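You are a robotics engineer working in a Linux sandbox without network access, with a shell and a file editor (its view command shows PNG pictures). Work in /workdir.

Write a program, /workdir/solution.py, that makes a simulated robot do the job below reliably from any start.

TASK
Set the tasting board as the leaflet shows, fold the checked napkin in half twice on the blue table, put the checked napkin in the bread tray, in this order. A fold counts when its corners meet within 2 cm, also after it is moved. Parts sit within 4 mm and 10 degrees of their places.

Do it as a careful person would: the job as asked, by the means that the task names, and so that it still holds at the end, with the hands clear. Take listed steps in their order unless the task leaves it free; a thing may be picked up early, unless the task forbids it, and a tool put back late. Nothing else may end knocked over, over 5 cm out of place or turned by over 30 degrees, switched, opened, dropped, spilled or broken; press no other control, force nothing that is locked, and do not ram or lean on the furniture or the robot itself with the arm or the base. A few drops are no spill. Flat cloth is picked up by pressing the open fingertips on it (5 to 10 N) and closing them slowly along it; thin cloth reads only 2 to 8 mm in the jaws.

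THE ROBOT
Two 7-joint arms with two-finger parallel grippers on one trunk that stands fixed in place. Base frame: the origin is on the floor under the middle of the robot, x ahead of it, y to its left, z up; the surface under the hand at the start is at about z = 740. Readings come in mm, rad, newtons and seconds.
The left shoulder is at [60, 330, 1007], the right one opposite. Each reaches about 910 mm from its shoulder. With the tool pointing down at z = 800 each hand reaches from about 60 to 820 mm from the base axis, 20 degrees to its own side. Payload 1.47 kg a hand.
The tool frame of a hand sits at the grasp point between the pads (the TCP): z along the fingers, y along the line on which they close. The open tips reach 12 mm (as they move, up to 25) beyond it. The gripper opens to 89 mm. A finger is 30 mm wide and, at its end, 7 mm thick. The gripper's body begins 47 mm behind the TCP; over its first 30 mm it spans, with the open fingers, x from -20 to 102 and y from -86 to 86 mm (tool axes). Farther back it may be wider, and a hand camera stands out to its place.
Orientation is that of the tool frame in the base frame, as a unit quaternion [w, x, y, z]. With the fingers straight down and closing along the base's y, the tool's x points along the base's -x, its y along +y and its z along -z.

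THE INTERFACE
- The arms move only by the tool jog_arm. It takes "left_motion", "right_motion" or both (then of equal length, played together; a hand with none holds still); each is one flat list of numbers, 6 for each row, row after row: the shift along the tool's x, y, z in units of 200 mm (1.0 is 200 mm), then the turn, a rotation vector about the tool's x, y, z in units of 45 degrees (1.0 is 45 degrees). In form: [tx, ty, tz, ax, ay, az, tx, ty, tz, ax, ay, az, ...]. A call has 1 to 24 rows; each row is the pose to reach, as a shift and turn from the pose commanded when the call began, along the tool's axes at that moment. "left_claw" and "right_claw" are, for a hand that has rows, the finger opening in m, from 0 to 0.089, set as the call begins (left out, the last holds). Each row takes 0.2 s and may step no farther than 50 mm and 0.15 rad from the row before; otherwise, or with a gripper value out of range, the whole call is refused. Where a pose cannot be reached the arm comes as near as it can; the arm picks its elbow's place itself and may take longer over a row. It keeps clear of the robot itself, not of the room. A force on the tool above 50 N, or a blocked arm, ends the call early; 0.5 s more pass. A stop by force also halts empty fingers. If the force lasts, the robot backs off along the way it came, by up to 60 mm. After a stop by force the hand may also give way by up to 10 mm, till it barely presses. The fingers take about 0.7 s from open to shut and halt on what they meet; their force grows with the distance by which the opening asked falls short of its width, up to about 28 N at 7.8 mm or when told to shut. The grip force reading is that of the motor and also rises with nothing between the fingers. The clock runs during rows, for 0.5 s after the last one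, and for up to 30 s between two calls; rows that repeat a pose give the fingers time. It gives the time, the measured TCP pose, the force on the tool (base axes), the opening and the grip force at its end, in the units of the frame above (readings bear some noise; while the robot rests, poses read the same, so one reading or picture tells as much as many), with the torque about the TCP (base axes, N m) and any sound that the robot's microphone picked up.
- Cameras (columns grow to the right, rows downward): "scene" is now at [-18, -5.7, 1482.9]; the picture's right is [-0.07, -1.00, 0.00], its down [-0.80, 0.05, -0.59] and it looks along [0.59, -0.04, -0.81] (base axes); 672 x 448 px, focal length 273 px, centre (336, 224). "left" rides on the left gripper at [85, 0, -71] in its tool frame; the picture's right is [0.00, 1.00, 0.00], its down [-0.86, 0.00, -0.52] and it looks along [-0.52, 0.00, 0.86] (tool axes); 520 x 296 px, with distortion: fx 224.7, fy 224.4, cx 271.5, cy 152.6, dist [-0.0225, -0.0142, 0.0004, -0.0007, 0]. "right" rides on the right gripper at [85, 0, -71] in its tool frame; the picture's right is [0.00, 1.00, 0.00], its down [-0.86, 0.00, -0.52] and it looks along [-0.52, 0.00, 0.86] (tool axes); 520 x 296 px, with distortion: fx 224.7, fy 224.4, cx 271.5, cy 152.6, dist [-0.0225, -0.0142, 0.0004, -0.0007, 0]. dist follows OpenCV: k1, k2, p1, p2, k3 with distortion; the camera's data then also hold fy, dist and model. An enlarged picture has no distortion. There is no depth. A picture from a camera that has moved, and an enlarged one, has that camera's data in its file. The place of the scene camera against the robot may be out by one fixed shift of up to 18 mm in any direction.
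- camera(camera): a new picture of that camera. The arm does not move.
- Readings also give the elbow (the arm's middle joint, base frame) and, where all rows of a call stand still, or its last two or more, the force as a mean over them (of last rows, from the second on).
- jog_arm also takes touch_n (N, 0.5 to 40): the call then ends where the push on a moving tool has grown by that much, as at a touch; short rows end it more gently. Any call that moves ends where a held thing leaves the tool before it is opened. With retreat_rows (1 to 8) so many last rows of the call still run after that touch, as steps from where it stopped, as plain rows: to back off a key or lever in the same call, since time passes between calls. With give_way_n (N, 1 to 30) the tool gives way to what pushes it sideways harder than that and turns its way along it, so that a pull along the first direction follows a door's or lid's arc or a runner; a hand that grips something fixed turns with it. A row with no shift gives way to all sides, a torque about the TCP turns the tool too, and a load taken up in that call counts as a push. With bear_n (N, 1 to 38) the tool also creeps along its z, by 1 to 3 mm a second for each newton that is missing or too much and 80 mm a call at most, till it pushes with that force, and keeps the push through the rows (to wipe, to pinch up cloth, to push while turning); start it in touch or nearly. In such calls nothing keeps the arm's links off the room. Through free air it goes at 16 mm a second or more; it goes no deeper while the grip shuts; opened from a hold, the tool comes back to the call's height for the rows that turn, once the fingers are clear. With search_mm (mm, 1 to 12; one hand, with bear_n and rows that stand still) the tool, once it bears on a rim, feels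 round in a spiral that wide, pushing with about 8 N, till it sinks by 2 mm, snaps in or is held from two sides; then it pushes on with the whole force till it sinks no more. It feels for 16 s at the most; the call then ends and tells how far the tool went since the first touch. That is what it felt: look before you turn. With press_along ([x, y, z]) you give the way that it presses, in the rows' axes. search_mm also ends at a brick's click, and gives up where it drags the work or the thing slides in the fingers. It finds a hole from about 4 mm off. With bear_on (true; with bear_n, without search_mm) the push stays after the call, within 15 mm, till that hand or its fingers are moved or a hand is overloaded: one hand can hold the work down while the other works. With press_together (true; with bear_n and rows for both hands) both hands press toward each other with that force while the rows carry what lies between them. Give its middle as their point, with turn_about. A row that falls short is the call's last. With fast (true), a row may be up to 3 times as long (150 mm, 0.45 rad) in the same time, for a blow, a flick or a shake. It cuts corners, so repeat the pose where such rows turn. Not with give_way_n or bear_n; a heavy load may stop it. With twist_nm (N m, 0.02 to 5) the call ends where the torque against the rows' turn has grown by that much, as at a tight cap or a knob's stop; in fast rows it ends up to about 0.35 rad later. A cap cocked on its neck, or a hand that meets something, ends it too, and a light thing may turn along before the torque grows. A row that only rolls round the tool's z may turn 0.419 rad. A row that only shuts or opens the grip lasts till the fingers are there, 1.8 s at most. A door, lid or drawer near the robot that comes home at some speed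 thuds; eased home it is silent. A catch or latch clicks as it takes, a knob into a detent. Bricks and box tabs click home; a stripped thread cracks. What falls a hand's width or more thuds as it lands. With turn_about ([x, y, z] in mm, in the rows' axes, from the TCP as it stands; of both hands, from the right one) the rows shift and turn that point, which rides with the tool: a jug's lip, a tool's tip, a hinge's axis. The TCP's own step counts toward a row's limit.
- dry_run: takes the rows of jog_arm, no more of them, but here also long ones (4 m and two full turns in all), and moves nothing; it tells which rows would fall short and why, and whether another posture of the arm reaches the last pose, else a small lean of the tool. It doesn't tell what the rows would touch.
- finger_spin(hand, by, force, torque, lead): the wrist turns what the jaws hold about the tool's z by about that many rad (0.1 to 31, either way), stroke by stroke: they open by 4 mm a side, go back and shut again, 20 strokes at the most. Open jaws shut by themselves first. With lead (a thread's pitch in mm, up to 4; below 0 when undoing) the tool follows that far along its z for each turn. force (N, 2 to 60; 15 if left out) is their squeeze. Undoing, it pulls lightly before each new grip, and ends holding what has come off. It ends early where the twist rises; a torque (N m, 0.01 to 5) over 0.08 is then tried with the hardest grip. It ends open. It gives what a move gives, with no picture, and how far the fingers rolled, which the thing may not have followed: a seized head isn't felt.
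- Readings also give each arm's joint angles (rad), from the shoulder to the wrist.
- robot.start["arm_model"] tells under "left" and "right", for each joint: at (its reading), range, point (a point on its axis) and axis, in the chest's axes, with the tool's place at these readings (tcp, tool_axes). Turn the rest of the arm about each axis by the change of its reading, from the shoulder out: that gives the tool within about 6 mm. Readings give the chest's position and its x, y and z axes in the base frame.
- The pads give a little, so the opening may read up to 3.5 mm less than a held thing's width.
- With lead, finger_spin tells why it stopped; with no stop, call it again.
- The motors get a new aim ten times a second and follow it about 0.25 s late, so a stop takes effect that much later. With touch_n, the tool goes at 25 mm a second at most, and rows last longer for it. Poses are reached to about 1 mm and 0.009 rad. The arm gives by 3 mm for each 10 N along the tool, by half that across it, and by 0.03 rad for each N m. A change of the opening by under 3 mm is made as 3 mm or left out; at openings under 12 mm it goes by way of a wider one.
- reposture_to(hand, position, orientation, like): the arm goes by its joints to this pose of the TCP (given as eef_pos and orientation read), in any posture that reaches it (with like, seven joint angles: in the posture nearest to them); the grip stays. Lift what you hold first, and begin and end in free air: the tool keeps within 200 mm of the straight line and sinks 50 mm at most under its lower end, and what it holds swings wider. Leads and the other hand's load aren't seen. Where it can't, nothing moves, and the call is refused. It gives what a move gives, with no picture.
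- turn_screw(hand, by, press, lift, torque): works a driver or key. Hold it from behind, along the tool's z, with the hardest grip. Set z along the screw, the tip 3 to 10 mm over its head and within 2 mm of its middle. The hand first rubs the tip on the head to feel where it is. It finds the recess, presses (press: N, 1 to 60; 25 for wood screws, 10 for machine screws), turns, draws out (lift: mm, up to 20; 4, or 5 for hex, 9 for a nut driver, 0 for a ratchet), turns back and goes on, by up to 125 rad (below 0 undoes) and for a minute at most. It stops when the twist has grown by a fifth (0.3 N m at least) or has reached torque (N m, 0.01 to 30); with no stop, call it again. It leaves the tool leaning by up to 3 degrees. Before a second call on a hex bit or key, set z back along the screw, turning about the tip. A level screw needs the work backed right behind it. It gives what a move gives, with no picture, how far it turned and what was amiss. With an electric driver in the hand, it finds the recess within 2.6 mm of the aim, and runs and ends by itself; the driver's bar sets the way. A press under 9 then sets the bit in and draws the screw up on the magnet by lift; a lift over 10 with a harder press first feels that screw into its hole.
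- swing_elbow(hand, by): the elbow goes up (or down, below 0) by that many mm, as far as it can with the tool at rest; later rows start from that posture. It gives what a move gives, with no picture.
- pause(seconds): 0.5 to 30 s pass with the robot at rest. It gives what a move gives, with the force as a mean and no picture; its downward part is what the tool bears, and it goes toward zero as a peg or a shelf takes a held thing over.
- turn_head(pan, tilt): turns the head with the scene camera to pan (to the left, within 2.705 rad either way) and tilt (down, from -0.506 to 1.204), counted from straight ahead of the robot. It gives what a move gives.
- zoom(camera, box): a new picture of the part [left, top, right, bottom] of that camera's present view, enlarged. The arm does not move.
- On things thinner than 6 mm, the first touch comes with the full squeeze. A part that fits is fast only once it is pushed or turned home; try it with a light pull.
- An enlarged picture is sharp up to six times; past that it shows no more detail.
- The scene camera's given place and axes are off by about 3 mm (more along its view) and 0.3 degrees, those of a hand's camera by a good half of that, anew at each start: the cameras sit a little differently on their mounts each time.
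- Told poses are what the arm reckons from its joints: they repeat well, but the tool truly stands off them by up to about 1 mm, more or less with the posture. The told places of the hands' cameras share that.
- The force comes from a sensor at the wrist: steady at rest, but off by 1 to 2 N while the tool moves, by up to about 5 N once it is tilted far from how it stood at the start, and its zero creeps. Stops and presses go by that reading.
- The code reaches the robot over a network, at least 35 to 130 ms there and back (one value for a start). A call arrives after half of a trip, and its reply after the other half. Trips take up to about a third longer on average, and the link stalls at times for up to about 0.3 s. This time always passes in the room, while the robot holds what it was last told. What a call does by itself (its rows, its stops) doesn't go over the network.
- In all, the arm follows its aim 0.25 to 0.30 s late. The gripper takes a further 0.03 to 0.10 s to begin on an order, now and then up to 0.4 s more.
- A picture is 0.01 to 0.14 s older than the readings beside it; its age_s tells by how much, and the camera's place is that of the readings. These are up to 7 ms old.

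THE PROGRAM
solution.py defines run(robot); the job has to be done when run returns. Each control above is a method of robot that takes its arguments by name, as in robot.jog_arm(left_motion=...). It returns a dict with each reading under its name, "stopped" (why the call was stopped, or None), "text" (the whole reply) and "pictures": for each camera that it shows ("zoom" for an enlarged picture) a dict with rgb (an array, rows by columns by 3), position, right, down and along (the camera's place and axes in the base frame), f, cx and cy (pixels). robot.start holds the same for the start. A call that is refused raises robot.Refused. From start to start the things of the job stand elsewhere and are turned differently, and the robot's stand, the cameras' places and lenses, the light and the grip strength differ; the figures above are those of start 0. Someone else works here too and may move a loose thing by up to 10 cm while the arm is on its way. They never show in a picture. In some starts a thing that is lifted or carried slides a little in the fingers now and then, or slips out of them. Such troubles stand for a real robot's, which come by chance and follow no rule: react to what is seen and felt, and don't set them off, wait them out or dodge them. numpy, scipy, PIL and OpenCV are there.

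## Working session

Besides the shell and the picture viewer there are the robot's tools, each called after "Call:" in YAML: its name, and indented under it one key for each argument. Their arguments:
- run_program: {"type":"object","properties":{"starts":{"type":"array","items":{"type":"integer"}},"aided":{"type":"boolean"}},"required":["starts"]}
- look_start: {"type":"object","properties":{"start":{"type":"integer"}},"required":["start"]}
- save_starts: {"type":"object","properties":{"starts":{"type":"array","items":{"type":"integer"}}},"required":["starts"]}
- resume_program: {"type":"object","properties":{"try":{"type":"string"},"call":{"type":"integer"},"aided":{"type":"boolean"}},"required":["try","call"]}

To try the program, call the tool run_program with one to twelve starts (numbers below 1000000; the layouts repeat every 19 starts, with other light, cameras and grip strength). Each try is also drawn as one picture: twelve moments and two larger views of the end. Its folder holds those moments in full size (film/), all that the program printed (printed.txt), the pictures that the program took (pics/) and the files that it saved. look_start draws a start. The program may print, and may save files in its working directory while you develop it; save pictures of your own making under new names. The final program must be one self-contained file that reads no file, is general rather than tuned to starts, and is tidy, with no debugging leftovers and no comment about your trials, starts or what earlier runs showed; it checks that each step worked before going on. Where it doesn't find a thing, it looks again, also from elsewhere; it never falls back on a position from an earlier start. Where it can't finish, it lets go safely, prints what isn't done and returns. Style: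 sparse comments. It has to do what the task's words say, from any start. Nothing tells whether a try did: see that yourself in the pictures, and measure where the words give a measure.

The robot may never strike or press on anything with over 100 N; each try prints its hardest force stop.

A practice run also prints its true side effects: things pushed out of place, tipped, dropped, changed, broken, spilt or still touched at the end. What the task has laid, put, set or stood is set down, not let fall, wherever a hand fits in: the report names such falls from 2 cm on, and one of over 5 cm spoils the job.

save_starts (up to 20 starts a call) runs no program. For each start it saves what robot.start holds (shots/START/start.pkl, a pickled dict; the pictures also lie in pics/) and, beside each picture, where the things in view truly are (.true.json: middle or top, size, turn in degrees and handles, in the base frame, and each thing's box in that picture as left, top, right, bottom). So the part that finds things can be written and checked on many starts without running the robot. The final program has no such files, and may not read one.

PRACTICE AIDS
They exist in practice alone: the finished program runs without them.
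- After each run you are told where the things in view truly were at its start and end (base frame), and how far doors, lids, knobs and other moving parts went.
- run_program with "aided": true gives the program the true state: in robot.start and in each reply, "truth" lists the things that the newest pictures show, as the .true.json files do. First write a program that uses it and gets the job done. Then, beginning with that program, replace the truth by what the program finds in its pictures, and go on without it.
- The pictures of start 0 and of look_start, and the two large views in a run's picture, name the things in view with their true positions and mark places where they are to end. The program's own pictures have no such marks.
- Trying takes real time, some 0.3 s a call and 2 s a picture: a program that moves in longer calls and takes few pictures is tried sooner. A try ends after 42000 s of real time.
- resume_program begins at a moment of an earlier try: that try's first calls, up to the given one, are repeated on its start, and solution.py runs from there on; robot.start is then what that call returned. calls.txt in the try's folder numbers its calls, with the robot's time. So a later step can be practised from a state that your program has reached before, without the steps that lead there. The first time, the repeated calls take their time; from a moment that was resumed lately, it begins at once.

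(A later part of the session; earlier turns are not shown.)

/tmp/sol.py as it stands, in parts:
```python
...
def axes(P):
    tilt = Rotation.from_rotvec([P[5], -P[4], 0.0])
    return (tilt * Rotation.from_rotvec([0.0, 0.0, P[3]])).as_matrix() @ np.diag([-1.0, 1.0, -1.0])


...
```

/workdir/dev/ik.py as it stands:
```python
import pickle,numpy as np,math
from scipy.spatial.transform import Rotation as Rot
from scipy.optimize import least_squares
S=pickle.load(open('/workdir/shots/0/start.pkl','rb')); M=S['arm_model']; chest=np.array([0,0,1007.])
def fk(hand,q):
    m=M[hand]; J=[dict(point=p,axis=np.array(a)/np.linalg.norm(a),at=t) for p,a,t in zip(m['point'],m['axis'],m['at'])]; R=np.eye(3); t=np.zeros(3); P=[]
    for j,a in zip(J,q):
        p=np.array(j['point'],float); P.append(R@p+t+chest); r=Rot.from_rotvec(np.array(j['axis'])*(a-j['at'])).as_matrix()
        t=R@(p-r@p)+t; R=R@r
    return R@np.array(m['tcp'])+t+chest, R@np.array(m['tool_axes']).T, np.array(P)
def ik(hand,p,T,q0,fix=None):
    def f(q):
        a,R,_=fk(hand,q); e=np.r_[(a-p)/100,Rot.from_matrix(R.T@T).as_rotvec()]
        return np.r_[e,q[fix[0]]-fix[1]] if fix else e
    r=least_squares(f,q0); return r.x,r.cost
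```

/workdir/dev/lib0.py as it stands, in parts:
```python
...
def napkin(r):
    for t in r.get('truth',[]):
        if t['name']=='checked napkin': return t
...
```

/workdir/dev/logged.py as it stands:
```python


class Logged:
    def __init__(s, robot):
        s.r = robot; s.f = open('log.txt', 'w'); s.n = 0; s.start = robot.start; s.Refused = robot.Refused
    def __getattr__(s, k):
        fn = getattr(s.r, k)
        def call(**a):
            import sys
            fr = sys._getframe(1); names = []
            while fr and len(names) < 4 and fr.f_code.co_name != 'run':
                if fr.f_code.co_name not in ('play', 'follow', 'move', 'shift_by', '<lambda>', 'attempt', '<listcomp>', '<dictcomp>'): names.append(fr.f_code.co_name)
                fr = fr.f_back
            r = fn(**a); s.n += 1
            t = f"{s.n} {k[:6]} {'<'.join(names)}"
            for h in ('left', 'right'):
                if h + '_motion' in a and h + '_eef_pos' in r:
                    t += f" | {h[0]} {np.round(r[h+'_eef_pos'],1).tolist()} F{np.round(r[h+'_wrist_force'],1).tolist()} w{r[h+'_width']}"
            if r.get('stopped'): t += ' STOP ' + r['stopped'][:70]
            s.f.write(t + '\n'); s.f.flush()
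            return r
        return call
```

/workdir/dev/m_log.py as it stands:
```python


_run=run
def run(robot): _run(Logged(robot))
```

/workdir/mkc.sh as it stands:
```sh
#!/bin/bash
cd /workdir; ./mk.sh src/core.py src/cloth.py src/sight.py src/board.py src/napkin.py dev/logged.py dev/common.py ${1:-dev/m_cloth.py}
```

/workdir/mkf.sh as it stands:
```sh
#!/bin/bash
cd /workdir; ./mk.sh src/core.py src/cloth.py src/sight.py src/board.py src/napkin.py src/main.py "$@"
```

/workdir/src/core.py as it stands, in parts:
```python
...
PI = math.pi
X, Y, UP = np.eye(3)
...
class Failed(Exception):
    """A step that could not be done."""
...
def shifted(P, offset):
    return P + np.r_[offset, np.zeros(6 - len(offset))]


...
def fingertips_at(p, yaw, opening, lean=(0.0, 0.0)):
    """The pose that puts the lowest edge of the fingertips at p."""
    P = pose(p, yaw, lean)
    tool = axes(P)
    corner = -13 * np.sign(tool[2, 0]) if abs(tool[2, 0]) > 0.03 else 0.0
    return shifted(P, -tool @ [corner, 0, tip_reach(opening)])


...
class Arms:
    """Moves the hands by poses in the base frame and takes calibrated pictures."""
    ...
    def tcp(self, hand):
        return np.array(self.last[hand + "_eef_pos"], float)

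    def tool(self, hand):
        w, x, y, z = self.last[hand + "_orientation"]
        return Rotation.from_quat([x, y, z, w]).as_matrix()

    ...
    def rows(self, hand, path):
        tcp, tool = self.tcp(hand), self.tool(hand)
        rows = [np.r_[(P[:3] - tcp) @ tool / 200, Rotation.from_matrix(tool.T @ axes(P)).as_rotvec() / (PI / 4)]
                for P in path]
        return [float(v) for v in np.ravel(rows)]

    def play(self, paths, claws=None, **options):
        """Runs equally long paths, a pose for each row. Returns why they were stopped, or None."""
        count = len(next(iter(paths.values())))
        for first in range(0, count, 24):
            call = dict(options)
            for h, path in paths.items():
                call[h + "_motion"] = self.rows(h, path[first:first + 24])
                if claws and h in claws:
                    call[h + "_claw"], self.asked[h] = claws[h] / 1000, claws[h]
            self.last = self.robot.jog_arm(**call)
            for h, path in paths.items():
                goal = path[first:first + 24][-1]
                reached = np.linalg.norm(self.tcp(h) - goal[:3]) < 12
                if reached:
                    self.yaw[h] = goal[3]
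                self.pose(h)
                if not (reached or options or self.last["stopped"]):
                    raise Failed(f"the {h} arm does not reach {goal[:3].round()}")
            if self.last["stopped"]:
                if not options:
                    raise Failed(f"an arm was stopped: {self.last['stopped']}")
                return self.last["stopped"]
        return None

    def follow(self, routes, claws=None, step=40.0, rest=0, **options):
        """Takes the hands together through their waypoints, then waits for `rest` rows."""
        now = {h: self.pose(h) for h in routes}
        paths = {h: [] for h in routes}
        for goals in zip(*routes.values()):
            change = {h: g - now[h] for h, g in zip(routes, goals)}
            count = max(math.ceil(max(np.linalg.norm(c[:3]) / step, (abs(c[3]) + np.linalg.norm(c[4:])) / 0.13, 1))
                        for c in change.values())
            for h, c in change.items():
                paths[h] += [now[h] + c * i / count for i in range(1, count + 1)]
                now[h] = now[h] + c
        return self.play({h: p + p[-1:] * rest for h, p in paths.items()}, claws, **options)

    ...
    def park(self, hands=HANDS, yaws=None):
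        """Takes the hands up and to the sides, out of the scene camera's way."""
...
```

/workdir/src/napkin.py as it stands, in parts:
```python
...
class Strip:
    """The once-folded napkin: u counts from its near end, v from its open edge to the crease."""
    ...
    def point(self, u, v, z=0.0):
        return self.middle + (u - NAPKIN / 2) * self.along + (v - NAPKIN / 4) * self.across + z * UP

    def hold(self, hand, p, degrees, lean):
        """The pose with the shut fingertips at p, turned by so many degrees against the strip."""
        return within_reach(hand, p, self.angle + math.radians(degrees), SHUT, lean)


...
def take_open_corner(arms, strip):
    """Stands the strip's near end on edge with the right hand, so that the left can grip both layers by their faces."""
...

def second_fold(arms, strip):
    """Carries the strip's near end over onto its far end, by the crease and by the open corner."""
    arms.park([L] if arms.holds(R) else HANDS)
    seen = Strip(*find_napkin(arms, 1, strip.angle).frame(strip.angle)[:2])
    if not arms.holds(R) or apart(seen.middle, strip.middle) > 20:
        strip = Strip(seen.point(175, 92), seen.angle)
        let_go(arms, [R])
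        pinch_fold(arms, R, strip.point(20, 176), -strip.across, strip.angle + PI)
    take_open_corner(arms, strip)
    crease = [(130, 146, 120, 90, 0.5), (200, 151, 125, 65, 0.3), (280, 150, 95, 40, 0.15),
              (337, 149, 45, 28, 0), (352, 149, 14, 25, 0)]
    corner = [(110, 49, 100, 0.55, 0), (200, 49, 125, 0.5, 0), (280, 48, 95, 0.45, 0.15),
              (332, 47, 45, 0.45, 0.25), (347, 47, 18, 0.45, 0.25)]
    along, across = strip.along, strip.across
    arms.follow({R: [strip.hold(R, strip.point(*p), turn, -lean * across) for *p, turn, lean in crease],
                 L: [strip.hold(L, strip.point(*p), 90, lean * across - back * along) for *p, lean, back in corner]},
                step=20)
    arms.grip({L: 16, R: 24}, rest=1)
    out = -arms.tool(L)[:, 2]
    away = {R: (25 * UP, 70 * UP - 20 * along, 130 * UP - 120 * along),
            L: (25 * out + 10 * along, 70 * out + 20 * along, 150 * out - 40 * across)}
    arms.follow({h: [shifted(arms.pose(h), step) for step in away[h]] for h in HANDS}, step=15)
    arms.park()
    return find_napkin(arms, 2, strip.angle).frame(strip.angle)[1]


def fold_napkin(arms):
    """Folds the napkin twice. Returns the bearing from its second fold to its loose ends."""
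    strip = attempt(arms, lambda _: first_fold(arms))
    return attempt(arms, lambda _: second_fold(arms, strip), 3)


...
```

Call:
run_program:
  starts: [101,102,103,104,105,106,107,108]

```text
start 101: the program ran to its end; ended at 500 s after 355 calls; force stops 0; side effects: none; picture: runs/103_start101/film.png
truly, at the start (base frame, mm): beer tasting board middle [534.0, -564.0, 751.0], turned -7.0 degrees; tasting glass middle [562.0, -429.0, 784.0], turned 4.0 degrees; wheat beer card middle [320.0, -458.0, 770.0], turned -90.0 degrees; tasting glass middle [243.0, -266.0, 784.0], turned -96.0 degrees; pale beer card middle [320.0, -326.0, 770.0], turned -90.0 degrees; tasting glass middle [271.0, -533.0, 784.0], turned 89.0 degrees; amber beer card middle [320.0, -524.0, 770.0], turned -90.0 degrees; tasting glass middle [387.0, -284.0, 784.0], turned -137.0 degrees; hoppy beer card middle [320.0, -392.0, 770.0], turned -90.0 degrees; checked napkin middle [438.0, -51.0, 740.0], its own corners [[256.0, 139.0, 741.0], [251.0, -223.0, 741.0], [611.0, -235.0, 741.0], [616.0, 128.0, 741.0]], 100% lying open; blue table top [595.0, -80.0, 740.0], turned -90.0 degrees; bread tray top [493.0, 343.0, 745.0], turned -83.0 degrees
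truly, at the end (base frame, mm): beer tasting board middle [534.0, -564.0, 751.0], turned -7.0 degrees; tasting glass middle [573.0, -552.0, 793.0], turned 5.0 degrees; wheat beer card middle [423.0, -590.0, 774.0], turned -7.0 degrees; tasting glass middle [645.0, -561.0, 793.0], turned -97.0 degrees; pale beer card middle [494.0, -598.0, 774.0], turned -8.0 degrees; tasting glass middle [429.0, -533.0, 793.0], turned 88.0 degrees; amber beer card middle [566.0, -608.0, 774.0], turned -8.0 degrees; tasting glass middle [502.0, -542.0, 793.0], turned -138.0 degrees; hoppy beer card middle [637.0, -618.0, 774.0], turned -8.0 degrees; checked napkin middle [549.0, -24.0, 744.0], its own corners [[568.0, 165.0, 742.0], [492.0, -3.0, 742.0], [444.0, -30.0, 744.0], [566.0, 153.0, 741.0]], 42% lying open; blue table top [595.0, -80.0, 740.0], turned -90.0 degrees; bread tray top [493.0, 343.0, 745.0], turned -83.0 degrees; domed lid middle [480.0, 785.0, 748.0], turned -90.0 degrees; strawberry tiramisu cup middle [480.0, 875.0, 770.0], turned -50.0 degrees; bread tray middle [493.0, 343.0, 755.0], turned -83.0 degrees; domed lid middle [570.0, 785.0, 748.0], turned -90.0 degrees
the right arm does not reach [649.  17. 835.]; trying again
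the napkin does not lie folded once; trying again
Stopped: the napkin does not lie folded once. Not done: fold the napkin, put the napkin in the tray.

start 102: the program ran to its end; ended at 585 s after 409 calls; force stops 0; side effects: none; picture: runs/103_start102/film.png
truly, at the start (base frame, mm): beer tasting board middle [686.0, -250.0, 751.0], turned -87.0 degrees; tasting glass middle [541.0, -137.0, 784.0], turned 119.0 degrees; wheat beer card middle [370.0, -308.0, 770.0], turned -90.0 degrees; tasting glass middle [467.0, -220.0, 784.0], turned 8.0 degrees; pale beer card middle [370.0, -175.0, 770.0], turned -90.0 degrees; tasting glass middle [556.0, -398.0, 784.0], turned 128.0 degrees; amber beer card middle [370.0, -374.0, 770.0], turned -90.0 degrees; tasting glass middle [412.0, -475.0, 784.0], turned 50.0 degrees; hoppy beer card middle [370.0, -242.0, 770.0], turned -90.0 degrees; checked napkin middle [555.0, 101.0, 740.0], its own corners [[361.0, 279.0, 741.0], [380.0, -83.0, 741.0], [740.0, -71.0, 741.0], [720.0, 292.0, 741.0]], 100% lying open; blue table top [645.0, 70.0, 740.0], turned -90.0 degrees; bread tray top [496.0, 450.0, 745.0], turned -105.0 degrees; bread tray middle [496.0, 450.0, 755.0], turned -105.0 degrees
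truly, at the end (base frame, mm): beer tasting board middle [687.0, -250.0, 751.0], turned -87.0 degrees; tasting glass middle [698.0, -140.0, 793.0], turned 119.0 degrees; wheat beer card middle [641.0, -143.0, 774.0], turned -87.0 degrees; tasting glass middle [702.0, -212.0, 793.0], turned 8.0 degrees; pale beer card middle [645.0, -215.0, 774.0], turned -87.0 degrees; tasting glass middle [710.0, -356.0, 793.0], turned 129.0 degrees; amber beer card middle [648.0, -287.0, 774.0], turned -87.0 degrees; tasting glass middle [705.0, -283.0, 793.0], turned 50.0 degrees; hoppy beer card middle [650.0, -360.0, 774.0], turned -87.0 degrees; checked napkin middle [494.0, 453.0, 749.0], its own corners [[554.0, 343.0, 747.0], [557.0, 349.0, 747.0], [561.0, 352.0, 752.0], [554.0, 352.0, 746.0]], 26% lying open; blue table top [645.0, 70.0, 740.0], turned -90.0 degrees; bread tray top [496.0, 450.0, 745.0], turned -105.0 degrees; bread tray middle [496.0, 450.0, 755.0], turned -105.0 degrees
an arm was stopped: stopped in row 3 (right hand): the held thing left the tool; the commanded pose is now the measured one; trying again

start 103: the program ran to its end; ended at 506 s after 376 calls; force stops 0; side effects: none; picture: runs/103_start103/film.png
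truly, at the start (base frame, mm): beer tasting board middle [628.0, -309.0, 751.0], turned -86.0 degrees; tasting glass middle [380.0, -339.0, 784.0], turned -169.0 degrees; wheat beer card middle [320.0, -358.0, 770.0], turned -90.0 degrees; tasting glass middle [457.0, -457.0, 784.0], turned -77.0 degrees; pale beer card middle [320.0, -226.0, 770.0], turned -90.0 degrees; tasting glass middle [507.0, -342.0, 784.0], turned -175.0 degrees; amber beer card middle [320.0, -424.0, 770.0], turned -90.0 degrees; tasting glass middle [262.0, -256.0, 784.0], turned 85.0 degrees; hoppy beer card middle [320.0, -292.0, 770.0], turned -90.0 degrees; checked napkin middle [497.0, 40.0, 740.0], its own corners [[319.0, 234.0, 741.0], [306.0, -128.0, 741.0], [666.0, -148.0, 741.0], [679.0, 215.0, 741.0]], 100% lying open; blue table top [595.0, 20.0, 740.0], turned -90.0 degrees; bread tray top [574.0, 402.0, 745.0], turned -87.0 degrees
truly, at the end (base frame, mm): beer tasting board middle [631.0, -308.0, 751.0], turned -86.0 degrees; tasting glass middle [645.0, -270.0, 793.0], turned -168.0 degrees; wheat beer card middle [583.0, -203.0, 774.0], turned -86.0 degrees; tasting glass middle [656.0, -414.0, 793.0], turned -76.0 degrees; pale beer card middle [589.0, -275.0, 774.0], turned -86.0 degrees; tasting glass middle [651.0, -342.0, 793.0], turned -175.0 degrees; amber beer card middle [594.0, -347.0, 774.0], turned -86.0 degrees; tasting glass middle [640.0, -199.0, 793.0], turned 35.0 degrees; hoppy beer card middle [600.0, -418.0, 774.0], turned -85.0 degrees; checked napkin middle [548.0, -13.0, 743.0], its own corners [[582.0, 179.0, 742.0], [472.0, -11.0, 742.0], [455.0, -13.0, 744.0], [579.0, 168.0, 741.0]], 43% lying open; blue table top [595.0, 20.0, 740.0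], turned -90.0 degrees; bread tray top [574.0, 402.0, 745.0], turned -87.0 degrees; domed lid middle [480.0, 885.0, 748.0], turned -90.0 degrees; bread tray middle [574.0, 402.0, 755.0], turned -87.0 degrees
the right arm does not reach [654.  27. 835.]; trying again
the napkin does not lie folded once; trying again
Stopped: the napkin does not lie folded once. Not done: fold the napkin, put the napkin in the tray.

start 104: the program ran to its end; ended at 638 s after 442 calls; force stops 0; side effects: none; picture: runs/103_start104/film.png
truly, at the start (base frame, mm): beer tasting board middle [585.0, -340.0, 751.0], turned 85.0 degrees; tasting glass middle [462.0, -175.0, 784.0], turned 168.0 degrees; wheat beer card middle [270.0, -308.0, 770.0], turned -90.0 degrees; tasting glass middle [337.0, -490.0, 784.0], turned -4.0 degrees; pale beer card middle [270.0, -176.0, 770.0], turned -90.0 degrees; tasting glass middle [335.0, -360.0, 784.0], turned 42.0 degrees; amber beer card middle [270.0, -374.0, 770.0], turned -90.0 degrees; tasting glass middle [440.0, -444.0, 784.0], turned 89.0 degrees; hoppy beer card middle [270.0, -242.0, 770.0], turned -90.0 degrees; checked napkin middle [441.0, 81.0, 740.0], its own corners [[286.0, 294.0, 741.0], [233.0, -65.0, 741.0], [588.0, -124.0, 741.0], [641.0, 235.0, 741.0]], 100% lying open; blue table top [545.0, 70.0, 740.0], turned -90.0 degrees; bread tray top [476.0, 452.0, 745.0], turned -82.0 degrees; bread tray middle [476.0, 452.0, 755.0], turned -82.0 degrees
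truly, at the end (base frame, mm): beer tasting board middle [584.0, -339.0, 751.0], turned 84.0 degrees; tasting glass middle [578.0, -230.0, 793.0], turned 167.0 degrees; wheat beer card middle [463.0, -249.0, 741.0], turned -84.0 degrees; tasting glass middle [571.0, -301.0, 793.0], turned -3.0 degrees; pale beer card middle [270.0, -176.0, 770.0], turned -90.0 degrees; tasting glass middle [565.0, -372.0, 793.0], turned 41.0 degrees; amber beer card middle [270.0, -374.0, 770.0], turned -90.0 degrees; tasting glass middle [557.0, -444.0, 793.0], turned 89.0 degrees; hoppy beer card middle [270.0, -242.0, 770.0], turned -90.0 degrees; checked napkin middle [441.0, 81.0, 740.0], its own corners [[286.0, 294.0, 741.0], [233.0, -65.0, 741.0], [588.0, -124.0, 741.0], [641.0, 235.0, 741.0]], 100% lying open; blue table top [545.0, 70.0, 740.0], turned -90.0 degrees; bread tray top [476.0, 452.0, 745.0], turned -82.0 degrees; bread tray middle [476.0, 452.0, 755.0], turned -82.0 degrees
an arm was stopped: stopped in row 16 (right hand): the held thing left the tool; the commanded pose is now the measured one; trying again
the card is not in the hand; trying again
the white card cannot be laid flat; trying again
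the white card cannot be laid flat; trying again
Stopped: the white card cannot be laid flat. Not done: set the tasting board, fold the napkin, put the napkin in the tray.

start 105: the program ran to its end; ended at 527 s after 385 calls; force stops 0; side effects: none; picture: runs/103_start105/film.png
truly, at the start (base frame, mm): beer tasting board middle [666.0, -297.0, 751.0], turned -101.0 degrees; tasting glass middle [515.0, -176.0, 784.0], turned 23.0 degrees; wheat beer card middle [370.0, -308.0, 770.0], turned -90.0 degrees; tasting glass middle [321.0, -152.0, 784.0], turned -11.0 degrees; pale beer card middle [370.0, -175.0, 770.0], turned -90.0 degrees; tasting glass middle [496.0, -290.0, 784.0], turned -99.0 degrees; amber beer card middle [370.0, -374.0, 770.0], turned -90.0 degrees; tasting glass middle [429.0, -403.0, 784.0], turned 141.0 degrees; hoppy beer card middle [370.0, -242.0, 770.0], turned -90.0 degrees; checked napkin middle [547.0, 102.0, 740.0], its own corners [[366.0, 293.0, 741.0], [360.0, -70.0, 741.0], [719.0, -83.0, 741.0], [725.0, 281.0, 741.0]], 100% lying open; blue table top [645.0, 70.0, 740.0], turned -90.0 degrees; bread tray top [477.0, 481.0, 745.0], turned -110.0 degrees
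truly, at the end (base frame, mm): beer tasting board middle [667.0, -298.0, 751.0], turned -101.0 degrees; tasting glass middle [705.0, -194.0, 793.0], turned 23.0 degrees; wheat beer card middle [648.0, -184.0, 774.0], turned -101.0 degrees; tasting glass middle [678.0, -335.0, 793.0], turned -44.0 degrees; pale beer card middle [635.0, -254.0, 774.0], turned -101.0 degrees; tasting glass middle [691.0, -266.0, 793.0], turned -56.0 degrees; amber beer card middle [622.0, -325.0, 774.0], turned -101.0 degrees; tasting glass middle [665.0, -406.0, 793.0], turned 140.0 degrees; hoppy beer card middle [609.0, -396.0, 774.0], turned -101.0 degrees; checked napkin middle [471.0, 474.0, 749.0], its own corners [[536.0, 364.0, 747.0], [528.0, 367.0, 748.0], [537.0, 375.0, 753.0], [537.0, 378.0, 746.0]], 26% lying open; blue table top [645.0, 70.0, 740.0], turned -90.0 degrees; bread tray top [477.0, 481.0, 745.0], turned -110.0 degrees; bread tray middle [477.0, 481.0, 755.0], turned -110.0 degrees
the glass is not where it was; trying again

start 106: the program ran to its end; ended at 587 s after 443 calls; force stops 0; side effects: none; picture: runs/103_start106/film.png
truly, at the start (base frame, mm): beer tasting board middle [638.0, -420.0, 751.0], turned -88.0 degrees; tasting glass middle [423.0, -341.0, 784.0], turned 39.0 degrees; wheat beer card middle [320.0, -458.0, 770.0], turned -90.0 degrees; tasting glass middle [270.0, -293.0, 784.0], turned 65.0 degrees; pale beer card middle [320.0, -326.0, 770.0], turned -90.0 degrees; tasting glass middle [250.0, -419.0, 784.0], turned -108.0 degrees; amber beer card middle [320.0, -524.0, 770.0], turned -90.0 degrees; tasting glass middle [407.0, -505.0, 784.0], turned 98.0 degrees; hoppy beer card middle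 [320.0, -392.0, 770.0], turned -90.0 degrees; checked napkin middle [496.0, -57.0, 740.0], its own corners [[314.0, 133.0, 741.0], [309.0, -230.0, 741.0], [669.0, -241.0, 741.0], [673.0, 123.0, 741.0]], 100% lying open; blue table top [595.0, -80.0, 740.0], turned -90.0 degrees; bread tray top [525.0, 330.0, 745.0], turned -78.0 degrees
truly, at the end (base frame, mm): beer tasting board middle [639.0, -420.0, 751.0], turned -88.0 degrees; tasting glass middle [651.0, -312.0, 793.0], turned 40.0 degrees; wheat beer card middle [595.0, -312.0, 774.0], turned -88.0 degrees; tasting glass middle [655.0, -382.0, 793.0], turned 56.0 degrees; pale beer card middle [598.0, -385.0, 774.0], turned -88.0 degrees; tasting glass middle [658.0, -454.0, 793.0], turned -107.0 degrees; amber beer card middle [601.0, -457.0, 774.0], turned -88.0 degrees; tasting glass middle [660.0, -527.0, 793.0], turned 98.0 degrees; hoppy beer card middle [603.0, -529.0, 774.0], turned -88.0 degrees; checked napkin middle [519.0, 329.0, 749.0], its own corners [[623.0, 260.0, 747.0], [618.0, 260.0, 748.0], [623.0, 269.0, 752.0], [623.0, 272.0, 746.0]], 26% lying open; blue table top [595.0, -80.0, 740.0], turned -90.0 degrees; bread tray top [525.0, 330.0, 745.0], turned -78.0 degrees; domed lid middle [480.0, 785.0, 748.0], turned -90.0 degrees; domed lid middle [570.0, 785.0, 748.0], turned -90.0 degrees; bread tray middle [525.0, 330.0, 755.0], turned -78.0 degrees
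the fallen card is out of reach; trying again
an arm was stopped: stopped in row 3 (right hand): the held thing left the tool; the commanded pose is now the measured one; trying again

start 107: the program ran to its end; ended at 513 s after 356 calls; force stops 0; side effects: none; picture: runs/103_start107/film.png
truly, at the start (base frame, mm): beer tasting board middle [602.0, -334.0, 751.0], turned 88.0 degrees; tasting glass middle [427.0, -155.0, 784.0], turned 2.0 degrees; wheat beer card middle [320.0, -308.0, 770.0], turned -90.0 degrees; tasting glass middle [471.0, -327.0, 784.0], turned 115.0 degrees; pale beer card middle [320.0, -176.0, 770.0], turned -90.0 degrees; tasting glass middle [422.0, -235.0, 784.0], turned -71.0 degrees; amber beer card middle [320.0, -374.0, 770.0], turned -90.0 degrees; tasting glass middle [437.0, -491.0, 784.0], turned 147.0 degrees; hoppy beer card middle [320.0, -242.0, 770.0], turned -90.0 degrees; checked napkin middle [449.0, 94.0, 740.0], its own corners [[266.0, 283.0, 741.0], [263.0, -79.0, 741.0], [623.0, -89.0, 741.0], [626.0, 274.0, 741.0]], 100% lying open; blue table top [595.0, 70.0, 740.0], turned -90.0 degrees; bread tray top [488.0, 428.0, 745.0], turned -92.0 degrees
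truly, at the end (base frame, mm): beer tasting board middle [602.0, -334.0, 751.0], turned 88.0 degrees; tasting glass middle [583.0, -369.0, 793.0], turned 2.0 degrees; wheat beer card middle [638.0, -444.0, 774.0], turned 88.0 degrees; tasting glass middle [587.0, -297.0, 793.0], turned 115.0 degrees; pale beer card middle [641.0, -371.0, 774.0], turned 88.0 degrees; tasting glass middle [588.0, -226.0, 793.0], turned -72.0 degrees; amber beer card middle [643.0, -299.0, 774.0], turned 88.0 degrees; tasting glass middle [581.0, -441.0, 793.0], turned 147.0 degrees; hoppy beer card middle [644.0, -228.0, 774.0], turned 88.0 degrees; checked napkin middle [550.0, -17.0, 744.0], its own corners [[575.0, 175.0, 742.0], [466.0, -11.0, 742.0], [455.0, -24.0, 744.0], [575.0, 163.0, 741.0]], 42% lying open; blue table top [595.0, 70.0, 740.0], turned -90.0 degrees; bread tray top [488.0, 428.0, 745.0], turned -92.0 degrees; bread tray middle [488.0, 428.0, 755.0], turned -92.0 degrees
the right arm does not reach [654.  27. 835.]; trying again
the napkin does not lie folded once; trying again
Stopped: the napkin does not lie folded once. Not done: fold the napkin, put the napkin in the tray.

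start 108: the program ran to its end; ended at 578 s after 397 calls; force stops 0; side effects: none; picture: runs/103_start108/film.png
truly, at the start (base frame, mm): beer tasting board middle [720.0, -357.0, 751.0], turned 90.0 degrees; tasting glass middle [601.0, -241.0, 784.0], turned 94.0 degrees; wheat beer card middle [420.0, -308.0, 770.0], turned -90.0 degrees; tasting glass middle [556.0, -419.0, 784.0], turned 150.0 degrees; pale beer card middle [420.0, -175.0, 770.0], turned -90.0 degrees; tasting glass middle [369.0, -139.0, 784.0], turned 109.0 degrees; amber beer card middle [420.0, -374.0, 770.0], turned -90.0 degrees; tasting glass middle [541.0, -335.0, 784.0], turned 166.0 degrees; hoppy beer card middle [420.0, -242.0, 770.0], turned -90.0 degrees; checked napkin middle [585.0, 50.0, 740.0], its own corners [[402.0, 240.0, 741.0], [399.0, -123.0, 741.0], [759.0, -133.0, 741.0], [762.0, 230.0, 741.0]], 100% lying open; blue table top [695.0, 70.0, 740.0], turned -90.0 degrees; bread tray top [612.0, 435.0, 745.0], turned -103.0 degrees
truly, at the end (base frame, mm): beer tasting board middle [719.0, -357.0, 751.0], turned 90.0 degrees; tasting glass middle [701.0, -249.0, 793.0], turned 95.0 degrees; wheat beer card middle [760.0, -465.0, 774.0], turned 90.0 degrees; tasting glass middle [702.0, -393.0, 793.0], turned 151.0 degrees; pale beer card middle [760.0, -392.0, 774.0], turned 90.0 degrees; tasting glass middle [703.0, -465.0, 793.0], turned 97.0 degrees; amber beer card middle [759.0, -321.0, 774.0], turned 90.0 degrees; tasting glass middle [701.0, -321.0, 793.0], turned 166.0 degrees; hoppy beer card middle [758.0, -248.0, 774.0], turned 90.0 degrees; checked napkin middle [598.0, 441.0, 748.0], its own corners [[672.0, 336.0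, 747.0], [668.0, 340.0, 748.0], [677.0, 350.0, 751.0], [671.0, 350.0, 746.0]], 26% lying open; blue table top [695.0, 70.0, 740.0], turned -90.0 degrees; bread tray top [612.0, 435.0, 745.0], turned -103.0 degrees; bread tray middle [612.0, 435.0, 755.0], turned -103.0 degrees
```

```bash
cd /workdir; for s in 101 103 107; do grep "second_fold\|take_open" runs/103_start$s/log.txt | grep -v "camera\|zoom\|grip" | head -8 | cut -c1-200; done; ls runs/103_start107/film
```

```text
314 jog_ar park<second_fold<fold_napkin | l [259.3, 600.2, 959.1] F[0.0, 0.3, -0.1] w24.1
317 jog_ar take_open_corner<second_fold<fold_napkin | r [464.5, -86.5, 866.2] F[-0.2, -0.2, -0.5] w2.2
318 jog_ar take_open_corner<second_fold<fold_napkin | l [316.5, -50.1, 853.8] F[-0.3, 0.5, 0.1] w85.0
319 swing_ take_open_corner<second_fold<fold_napkin
320 jog_ar take_open_corner<second_fold<fold_napkin | l [316.4, -89.7, 805.0] F[-0.7, 0.4, 0.0] w85.0
321 jog_ar take_open_corner<second_fold<fold_napkin | l [361.6, -91.2, 776.5] F[-0.4, 0.0, 0.2] w85.0
327 jog_ar second_fold<fold_napkin | l [425.8, -42.8, 858.9] F[0.8, -0.1, 0.1] w2.5 | r [527.3, -112.7, 881.9] F[-1.6, 0.2, -0.3] w2.2
334 jog_ar park<second_fold<fold_napkin | l [258.8, 600.3, 960.0] F[-0.3, -0.1, -0.4] w16.6 | r [260.1, -599.7, 959.9] F[0.1, 0.0, -0.5] w15.8
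335 jog_ar park<second_fold<fold_napkin | l [261.4, 601.0, 961.3] F[-0.3, -0.3, -0.4] w24.4
338 jog_ar take_open_corner<second_fold<fold_napkin | r [468.5, -76.3, 865.2] F[0.7, -0.4, 0.1] w2.3
339 jog_ar take_open_corner<second_fold<fold_napkin | l [324.4, -39.0, 855.4] F[-0.7, -0.7, 2.3] w85.3
340 swing_ take_open_corner<second_fold<fold_napkin
341 jog_ar take_open_corner<second_fold<fold_napkin | l [320.7, -80.6, 805.0] F[-0.7, -1.0, 1.6] w85.3
342 jog_ar take_open_corner<second_fold<fold_napkin | l [366.4, -80.1, 776.2] F[-0.8, -1.3, 1.8] w85.3
348 jog_ar second_fold<fold_napkin | l [431.3, -33.2, 860.0] F[0.3, -1.1, 0.1] w2.1 | r [532.7, -103.1, 882.6] F[0.1, 0.4, 0.5] w2.3
355 jog_ar park<second_fold<fold_napkin | l [259.7, 600.3, 961.4] F[-0.2, -0.4, -0.2] w16.0 | r [259.9, -599.3, 959.9] F[0.3, -0.1, 0.1] w16.4
315 jog_ar park<second_fold<fold_napkin | l [261.4, 600.0, 962.4] F[0.2, -0.4, -0.5] w24.0
318 jog_ar take_open_corner<second_fold<fold_napkin | r [468.2, -77.5, 865.8] F[0.2, 0.2, -1.2] w1.9
319 jog_ar take_open_corner<second_fold<fold_napkin | l [320.7, -39.4, 856.5] F[0.2, -0.6, -0.5] w84.8
320 swing_ take_open_corner<second_fold<fold_napkin
321 jog_ar take_open_corner<second_fold<fold_napkin | l [320.1, -79.8, 805.5] F[0.2, -0.5, -0.4] w84.8
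322 jog_ar take_open_corner<second_fold<fold_napkin | l [366.7, -80.7, 776.7] F[0.0, -0.6, -0.5] w84.8
328 jog_ar second_fold<fold_napkin | l [430.1, -33.5, 860.0] F[1.8, -1.5, -0.6] w2.4 | r [532.7, -102.8, 882.3] F[-2.2, 1.5, -0.8] w1.9
335 jog_ar park<second_fold<fold_napkin | l [261.2, 599.0, 959.4] F[0.3, -0.3, -0.4] w16.5 | r [260.6, -600.2, 960.0] F[0.4, -0.1, 0.1] w15.9
00_0s.png
01_23s.png
02_57s.png
03_81s.png
04_108s.png
05_140s.png
06_191s.png
07_241s.png
08_299s.png
09_372s.png
10_439s.png
11_513s.png
```

```bash
cd /workdir && cat > dev/m_kin.py <<'EOF'


def check_hold(a,h): pass
def run(robot):
    arms=Arms(robot); arms.park(yaws={R:1.5*PI})
    def show(t,h=L): print(' ',t,str(np.round(arms.last[h+'_joint angles'],1).tolist()).replace(' ',''),end='')
    for mid in ((520,-20),):
        strip=Strip(np.array([*mid,750.])); print('\n',mid,end='')
        P=strip.hold(R,strip.point(20,158,10),180,0*X); arms.follow({R:[shifted(P,150*UP),P]},{R:0})
        take_open_corner(arms,strip); show('g'); show('r',R)
        crease = [(130, 146, 120, 90, 0.5), (200, 151, 125, 65, 0.3), (280, 150, 95, 40, 0.15)]
        corner = [(110, 49, 100, 0.55, 0), (200, 49, 125, 0.5, 0), (280, 48, 95, 0.45, 0.15)]
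        along, across = strip.along, strip.across
        try: arms.follow({R: [strip.hold(R, strip.point(*p), turn, -lean * across) for *p, turn, lean in crease],
                 L: [strip.hold(L, strip.point(*p), 90, lean * across - back * along) for *p, lean, back in corner]},step=20)
        except Failed as e: print(e,arms.last['text'][:700])
        show('x'); show('r',R)
EOF
./mkc.sh dev/m_kin.py
```

```text
(no output)
```

Call:
run_program:
  starts: [11]
  aided: true

```text
start 11: the program ran to its end; ended at 38 s after 15 calls; force stops 0; side effects: none; picture: runs/104_start11/film.png
truly, at the start (base frame, mm): beer tasting board middle [638.0, -420.0, 751.0], turned -88.0 degrees; tasting glass middle [423.0, -342.0, 784.0], turned 39.0 degrees; wheat beer card middle [320.0, -458.0, 770.0], turned -90.0 degrees; tasting glass middle [270.0, -293.0, 784.0], turned 65.0 degrees; pale beer card middle [320.0, -326.0, 770.0], turned -90.0 degrees; tasting glass middle [250.0, -419.0, 784.0], turned -108.0 degrees; amber beer card middle [320.0, -524.0, 770.0], turned -90.0 degrees; tasting glass middle [407.0, -505.0, 784.0], turned 98.0 degrees; hoppy beer card middle [320.0, -392.0, 770.0], turned -90.0 degrees; checked napkin middle [496.0, -57.0, 740.0], its own corners [[314.0, 133.0, 741.0], [309.0, -230.0, 741.0], [669.0, -241.0, 741.0], [673.0, 122.0, 741.0]], 100% lying open; blue table top [595.0, -80.0, 740.0], turned -90.0 degrees; bread tray top [525.0, 330.0, 745.0], turned -78.0 degrees; bread tray middle [525.0, 330.0, 755.0], turned -78.0 degrees
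truly, at the end (base frame, mm): beer tasting board middle [638.0, -420.0, 751.0], turned -88.0 degrees; tasting glass middle [423.0, -342.0, 784.0], turned 39.0 degrees; wheat beer card middle [320.0, -458.0, 770.0], turned -90.0 degrees; tasting glass middle [270.0, -293.0, 784.0], turned 65.0 degrees; pale beer card middle [320.0, -326.0, 770.0], turned -90.0 degrees; tasting glass middle [407.0, -505.0, 784.0], turned 98.0 degrees; hoppy beer card middle [320.0, -392.0, 770.0], turned -90.0 degrees; checked napkin middle [496.0, -57.0, 740.0], its own corners [[314.0, 133.0, 741.0], [309.0, -230.0, 741.0], [669.0, -241.0, 741.0], [673.0, 122.0, 741.0]], 100% lying open; blue table top [595.0, -80.0, 740.0], turned -90.0 degrees; bread tray top [525.0, 330.0, 745.0], turned -78.0 degrees; bread tray middle [525.0, 330.0, 755.0], turned -78.0 degrees; leaflet middle [833.0, -358.0, 873.0], turned -91.0 degrees

 (520, -20)  g [-1.2,-0.6,2.3,2.3,-1.3,0.5,2.6]  r [0.1,0.6,0.5,1.5,0.0,1.6,0.5]  x [-2.2,-0.3,2.6,2.2,0.9,0.6,-1.1]  r [0.4,0.9,0.1,1.1,0.0,1.3,2.1]
```

```bash
cd /workdir && ./mkf.sh; cp solution.py /tmp/sol.py; cat > /tmp/k3.py <<'EOF'
import sys; sys.path[:0]=['/tmp','/workdir/dev']
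from sol import *
from ik import fk,ik,M
np.set_printoptions(precision=2,suppress=True,linewidth=200)
for leans in ((.55,.5,.45,.45,.45),(.25,.3,.38,.45,.45),(.2,.25,.33,.4,.45)):
  for mid in ((440,75),(450,20),(480,-60),(520,-20),(515,80),(565,30)):
    strip=Strip(np.array([*mid,741.])); along, across = strip.along, strip.across; out=[]
    corner = [(110, 49, 100, 0), (200, 49, 125,0), (280, 48, 95, 0.15),(332, 47, 45, 0.25), (347, 47, 18,0.25)]
    for (*p,back),lean in zip(corner,leans):
        P=strip.hold(L, strip.point(*p), 90, lean * across - back * along)
        q,c=ik('left',P[:3],axes(P),np.array([.7,.2,0,2.4,0,.5,0]),(4,0.)); out.append(f"{q[5]:5.2f}/{q[3]:.1f}{'!' if c>1e-5 else ' '}")
    print(mid,*out)
  print()
EOF
python3 /tmp/k3.py
```

```text
(440, 75) -0.08/2.9   0.15/2.8   0.31/2.6   0.35/2.4   0.32/2.4 
(450, 20) -0.08/2.8   0.12/2.7   0.26/2.5   0.30/2.4   0.26/2.3 
(480, -60) -0.02/2.5   0.14/2.4   0.25/2.3   0.28/2.2   0.25/2.2 
(520, -20) -0.03/2.5   0.16/2.4   0.32/2.2   0.38/2.1   0.35/2.0 
(515, 80) -0.06/2.7   0.18/2.6   0.39/2.3   0.47/2.1   0.44/2.1 
(565, 30) -0.02/2.5   0.21/2.3   0.42/2.1   0.50/1.9   0.48/1.9 

(440, 75)  0.42/2.7   0.45/2.6   0.40/2.5   0.35/2.4   0.32/2.4 
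(450, 20)  0.43/2.5   0.45/2.5   0.36/2.5   0.30/2.4   0.26/2.3 
(480, -60)  0.49/2.2   0.48/2.3   0.36/2.3   0.28/2.2   0.25/2.2 
(520, -20)  0.49/2.2   0.49/2.2   0.43/2.2   0.38/2.1   0.35/2.0 
(515, 80)  0.44/2.5   0.48/2.4   0.48/2.3   0.47/2.1   0.44/2.1 
(565, 30)  0.49/2.2   0.52/2.2   0.51/2.0   0.50/1.9   0.48/1.9 

(440, 75)  0.50/2.6   0.53/2.6   0.46/2.5   0.41/2.4   0.32/2.4 
(450, 20)  0.51/2.5   0.52/2.5   0.43/2.4   0.36/2.3   0.26/2.3 
(480, -60)  0.57/2.2   0.56/2.2   0.44/2.2   0.35/2.2   0.25/2.2 
(520, -20)  0.57/2.2   0.57/2.2   0.50/2.1   0.45/2.0   0.35/2.0 
(515, 80)  0.52/2.4   0.55/2.4   0.54/2.2   0.52/2.1   0.44/2.1 
(565, 30)  0.58/2.2   0.60/2.1   0.58/2.0   0.57/1.9   0.48/1.9 
```

```bash
cd /workdir; python3 - <<'EOF'
s=open('src/core.py').read()
a=s.index('    def play('); b=s.index('    def follow(')
s=s[:a]+'''    def play(self, paths, claws=None, retries=2, **options):
        """Runs equally long paths, a pose for each row. Returns why they were stopped, or None."""
        call = dict(options)
        for h, path in paths.items():
            call[h + "_motion"] = self.rows(h, path[:24])
            if claws and h in claws:
                call[h + "_claw"], self.asked[h] = claws[h] / 1000, claws[h]
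        self.last = self.robot.jog_arm(**call)
        off = np.array([[(np.linalg.norm(self.tcp(h) - P[:3]), 50 * np.linalg.norm(self.tool(h) - axes(P)))
                         for P in path[:24]] for h, path in paths.items()]).max(0)
        reached = off[-1].max() < 12
        done = len(off) if reached else np.argmin(off.sum(1))
        for h, path in paths.items():
            self.yaw[h] = path[min(done, len(off) - 1)][3]
        if self.last["stopped"]:
            if not options:
                raise Failed(f"an arm was stopped: {self.last['stopped']}")
            return self.last["stopped"]
        if not (reached or options or retries):
            raise Failed("an arm does not reach its goal")
        rest = {h: path[24 if options else done:] for h, path in paths.items()}
        return self.play(rest, claws, retries - (not reached), **options) if all(rest.values()) else None

'''+s[b:]
open('src/core.py','w').write(s)
s=open('src/napkin.py').read()
a=s.index('    crease = [(130'); b=s.index('    along, across = strip.along, strip.across')
s=s[:a]+'''    crease = [(130, 146, 120, 90, 0.55), (200, 151, 125, 65, 0.45), (280, 150, 95, 40, 0.25),
              (337, 149, 45, 28, 0.05), (352, 149, 14, 25, 0)]
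    corner = [(110, 49, 100, 0.3, 0), (200, 49, 125, 0.33, 0), (280, 48, 95, 0.4, 0.15),
              (332, 47, 45, 0.45, 0.25), (347, 47, 18, 0.45, 0.25)]
'''+s[b:]
a=s.index('def second_fold'); b=s.index('def fold_napkin')
body=s[a:b]
i=body.index('    crease = '); j=body.index('    arms.park()\n    return')
flip='def flip(arms, strip):\n    """Carries the strip\'s near end over onto its far end, by the crease and by the open corner."""\n'+body[i:j]+'\n\n'
body=body[:i]+'    flip(arms, strip)\n'+body[j:]
body=body.replace('"""Carries the strip\'s near end over onto its far end, by the crease and by the open corner."""','"""Folds the strip in half, taking hold of its crease again if it has slipped. Returns how it is turned."""')
s=s[:a]+flip+body+s[b:]
open('src/napkin.py','w').write(s)
EOF
cat > dev/m_kin.py <<'EOF'


def check_hold(a,h): pass
_play=Arms.play
def play(s,p,c=None,retries=2,**o):
    if retries<2: print('SHORT',s.last['text'][:260])
    return _play(s,p,c,retries,**o)
Arms.play=play
def run(robot):
    arms=Arms(robot); arms.park(yaws={R:1.5*PI})
    def show(t,h=L): print(' ',t,str(np.round(arms.last[h+'_joint angles'],1).tolist()).replace(' ',''),end='')
    for mid in ((520,-20),(450,20),(490,-55),(565,30),(515,80),(565,-5)):
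        strip=Strip(np.array([*mid,747.])); print('\n',mid,end='')
        try:
            P=strip.hold(R,strip.point(20,158,10),180,0*X); arms.follow({R:[shifted(P,150*UP),P]},{R:0})
            take_open_corner(arms,strip); show('g'); flip(arms,strip); show('x'); arms.park(); arms.park(yaws={L:1.5*PI})
            P=fingertips_at(strip.point(215,128,6),1.75*PI,30); arms.follow({L:[shifted(P,120*UP),P]}); show('p'); print(np.round(arms.tcp(L)-P[:3]),end=''); arms.park(yaws={R:1.5*PI})
        except Failed as e: print(e); arms.park()
EOF
./mkc.sh dev/m_kin.py
```

```text
(no output)
```

Call:
run_program:
  starts: [8]
  aided: true

```text
start 8: the program ran to its end; ended at 388 s after 142 calls; force stops 0; side effects: none; picture: runs/105_start8/film.png
truly, at the start (base frame, mm): beer tasting board middle [628.0, -309.0, 751.0], turned -86.0 degrees; tasting glass middle [380.0, -339.0, 784.0], turned -169.0 degrees; wheat beer card middle [320.0, -358.0, 770.0], turned -90.0 degrees; tasting glass middle [457.0, -457.0, 784.0], turned -77.0 degrees; pale beer card middle [320.0, -226.0, 770.0], turned -90.0 degrees; tasting glass middle [507.0, -342.0, 784.0], turned -175.0 degrees; amber beer card middle [320.0, -424.0, 770.0], turned -90.0 degrees; tasting glass middle [262.0, -256.0, 784.0], turned 85.0 degrees; hoppy beer card middle [320.0, -292.0, 770.0], turned -90.0 degrees; checked napkin middle [497.0, 40.0, 740.0], its own corners [[319.0, 234.0, 741.0], [306.0, -128.0, 741.0], [666.0, -148.0, 741.0], [679.0, 215.0, 741.0]], 100% lying open; blue table top [595.0, 20.0, 740.0], turned -90.0 degrees; bread tray top [574.0, 402.0, 745.0], turned -87.0 degrees; leaflet middle [809.0, -275.0, 873.0], turned -91.0 degrees
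truly, at the end (base frame, mm): beer tasting board middle [628.0, -309.0, 751.0], turned -86.0 degrees; tasting glass middle [380.0, -339.0, 784.0], turned -169.0 degrees; wheat beer card middle [320.0, -358.0, 770.0], turned -90.0 degrees; tasting glass middle [457.0, -457.0, 784.0], turned -77.0 degrees; pale beer card middle [320.0, -226.0, 770.0], turned -90.0 degrees; tasting glass middle [507.0, -342.0, 784.0], turned -175.0 degrees; amber beer card middle [320.0, -424.0, 770.0], turned -90.0 degrees; tasting glass middle [262.0, -256.0, 784.0], turned 85.0 degrees; hoppy beer card middle [320.0, -292.0, 770.0], turned -90.0 degrees; checked napkin middle [497.0, 40.0, 740.0], its own corners [[319.0, 234.0, 741.0], [306.0, -128.0, 741.0], [666.0, -148.0, 741.0], [679.0, 215.0, 741.0]], 100% lying open; blue table top [595.0, 20.0, 740.0], turned -90.0 degrees; bread tray top [574.0, 402.0, 745.0], turned -87.0 degrees; domed lid middle [480.0, 885.0, 748.0], turned -90.0 degrees; bread tray middle [574.0, 402.0, 755.0], turned -87.0 degrees

 (520, -20)  g [-1.0,-0.7,2.2,2.3,-1.2,0.4,2.5]  x [-2.3,-0.1,2.3,2.2,0.8,0.9,-1.3]  p [0.4,0.7,0.2,1.6,-0.2,0.9,3.1][-1. -1.  1.]
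 (450, 20)  g [-0.7,-0.7,2.0,2.5,-1.1,0.4,2.5]  x [-1.7,1.1,1.7,2.4,-0.7,0.9,-0.3]  p [0.5,0.5,0.2,1.9,-0.1,0.7,3.1][-0. -0. -0.]
 (490, -55)  g [-1.2,-0.6,2.5,2.2,-1.3,0.7,2.5]  x [-2.2,-0.0,2.3,2.3,0.7,0.8,-1.2]  p [0.7,0.7,-0.0,1.6,0.0,0.8,3.0][-1. -0.  2.]
 (565, 30)  g [-1.1,-0.7,2.1,2.3,-1.6,0.3,2.7]  x [-2.5,-0.4,2.3,1.9,0.9,1.1,-1.4]  p [0.4,0.8,0.2,1.5,-0.2,0.9,3.0][2. 1. 2.]
 (515, 80)  g [0.5,0.3,0.7,2.6,-1.9,1.1,2.7]  x [-0.2,0.1,0.0,2.1,0.6,1.0,-1.4]  p [0.2,0.6,0.2,1.8,-0.2,0.8,2.9][ 1. -1.  2.]
 (565, -5)  g [0.4,0.6,0.8,2.2,-1.9,1.2,2.5]  x [-1.2,0.9,1.5,2.0,-0.6,0.9,-0.4]  p [0.4,0.8,0.2,1.4,-0.2,1.0,3.0][1. 0. 2.]
```

```bash
cd /workdir && grep -n "held thing" runs/103_start104/log.txt | cut -c1-200; awk '$1>195 && $1<290' runs/103_start104/log.txt | grep -v "rise<\|travel<\|make_safe.*| l\|__init__" | sed 's/<lay_card_ready//; s/<pick_card//; s/<place_card//; s/<set_board//; s/jog_ar //' | cut -c1-110 | head -64
```

```text
150:150 jog_ar carry_along<place_card<set_board | r [289.8, -309.7, 833.6] F[0.4, -0.3, 0.4] w0.0 STOP stopped in row 16 (right hand): the held thing left the tool; the comm
196 find_standing_card | r [426.8, -299.4, 870.0] F[0.4, 0.0, 0.0] w22.1
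197 zoom look<find_standing_card
200 look_at_card | r [397.4, -328.6, 879.5] F[0.4, 0.2, 0.5] w54.0
201 zoom look<look_at_card
204 look_at_card | r [438.6, -351.5, 880.0] F[0.1, 0.1, 0.5] w54.0
205 zoom look<look_at_card
208 drag_card | r [448.6, -313.7, 868.9] F[0.7, 0.0, 0.7] w0.0
209 drag_card | r [448.6, -313.0, 767.6] F[-0.3, 0.2, 2.9] w0.0 STOP stopped in row 3 (right hand): the force 
210 drag_card | r [449.1, -312.9, 767.5] F[-0.5, 0.1, 3.7] w0.0
211 drag_card | r [469.4, -249.7, 767.2] F[-0.8, -0.2, 4.5] w0.0
214 look_at_card | r [469.7, -210.7, 880.0] F[0.5, 0.1, 0.8] w54.0
215 zoom look<look_at_card
219 drag_card | r [474.0, -254.1, 869.3] F[0.1, 0.0, 0.7] w0.0
220 drag_card | r [473.1, -253.9, 767.3] F[0.3, -0.3, 1.9] w0.0 STOP stopped in row 3 (right hand): the force 
221 drag_card | r [474.1, -253.5, 767.3] F[0.6, -0.4, 4.8] w0.0
222 drag_card | r [470.9, -250.5, 767.2] F[1.8, -1.1, 5.0] w0.0
226 look_at_card | r [469.9, -209.9, 878.8] F[0.8, -0.3, 0.8] w54.0
227 zoom look<look_at_card
230 drag_card | r [471.6, -249.4, 869.5] F[0.2, 0.1, 0.5] w0.0
231 drag_card | r [470.5, -250.4, 767.4] F[0.3, -0.3, 1.3] w0.0 STOP stopped in row 3 (right hand): the force 
232 drag_card | r [471.3, -250.3, 767.3] F[-0.4, -0.5, 3.5] w0.0
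233 drag_card | r [470.3, -250.0, 767.5] F[0.9, -0.4, 3.1] w0.0
236 look_at_card | r [469.8, -210.3, 880.5] F[0.3, -0.7, 0.5] w54.0
237 zoom look<look_at_card
240 drag_card | r [471.2, -250.3, 868.6] F[0.6, 0.0, 0.7] w0.0
241 drag_card | r [471.3, -249.8, 767.2] F[0.6, -0.5, 2.0] w0.0 STOP stopped in row 3 (right hand): the force 
242 drag_card | r [471.5, -249.6, 767.2] F[0.2, -0.4, 3.8] w0.0
243 drag_card | r [470.7, -250.4, 767.5] F[1.1, -0.3, 4.8] w0.0
246 look_at_card | r [469.6, -209.5, 880.6] F[0.5, -0.2, 0.8] w53.5
247 zoom look<look_at_card
251 drag_card | r [471.5, -250.1, 868.9] F[0.2, 0.0, 0.5] w0.0
252 drag_card | r [471.2, -251.1, 767.4] F[0.6, -0.3, 1.4] w0.0 STOP stopped in row 3 (right hand): the force 
253 drag_card | r [471.5, -250.5, 767.3] F[-0.3, -0.5, 3.5] w0.0
254 drag_card | r [471.1, -250.1, 767.3] F[1.5, -0.2, 4.0] w0.0
258 look_at_card | r [469.2, -209.5, 879.5] F[0.5, 0.2, 0.8] w54.0
259 zoom look<look_at_card
263 drag_card | r [471.7, -249.6, 868.6] F[0.3, -0.5, 0.7] w0.0
264 drag_card | r [472.7, -249.5, 767.4] F[0.6, -0.6, 1.4] w0.0 STOP stopped in row 3 (right hand): the force 
265 drag_card | r [473.1, -249.4, 767.3] F[-0.1, -0.3, 3.6] w0.0
266 drag_card | r [470.8, -249.3, 767.5] F[0.7, -0.5, 4.7] w0.0
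268 grip<make_safe | r [471.7, -249.2, 768.3] F[1.3, -0.7, 3.0] w23.5
269 make_safe | r [470.1, -250.0, 913.9] F[0.1, -0.2, -0.1] w24.1
277 look_at_slot | r [612.4, -450.5, 845.8] F[-0.2, -0.5, 0.4] w20.7
278 grip<look_at_slot | r [612.4, -450.2, 846.3] F[0.1, -0.5, 0.7] w20.7
279 zoom look<look_at_slot
282 find_standing_card | r [436.3, -237.0, 869.5] F[0.0, -0.1, 0.7] w20.7
283 zoom look<find_standing_card
286 look_at_card | r [415.2, -271.0, 880.2] F[0.2, -0.1, 0.3] w54.0
287 zoom look<look_at_card
```

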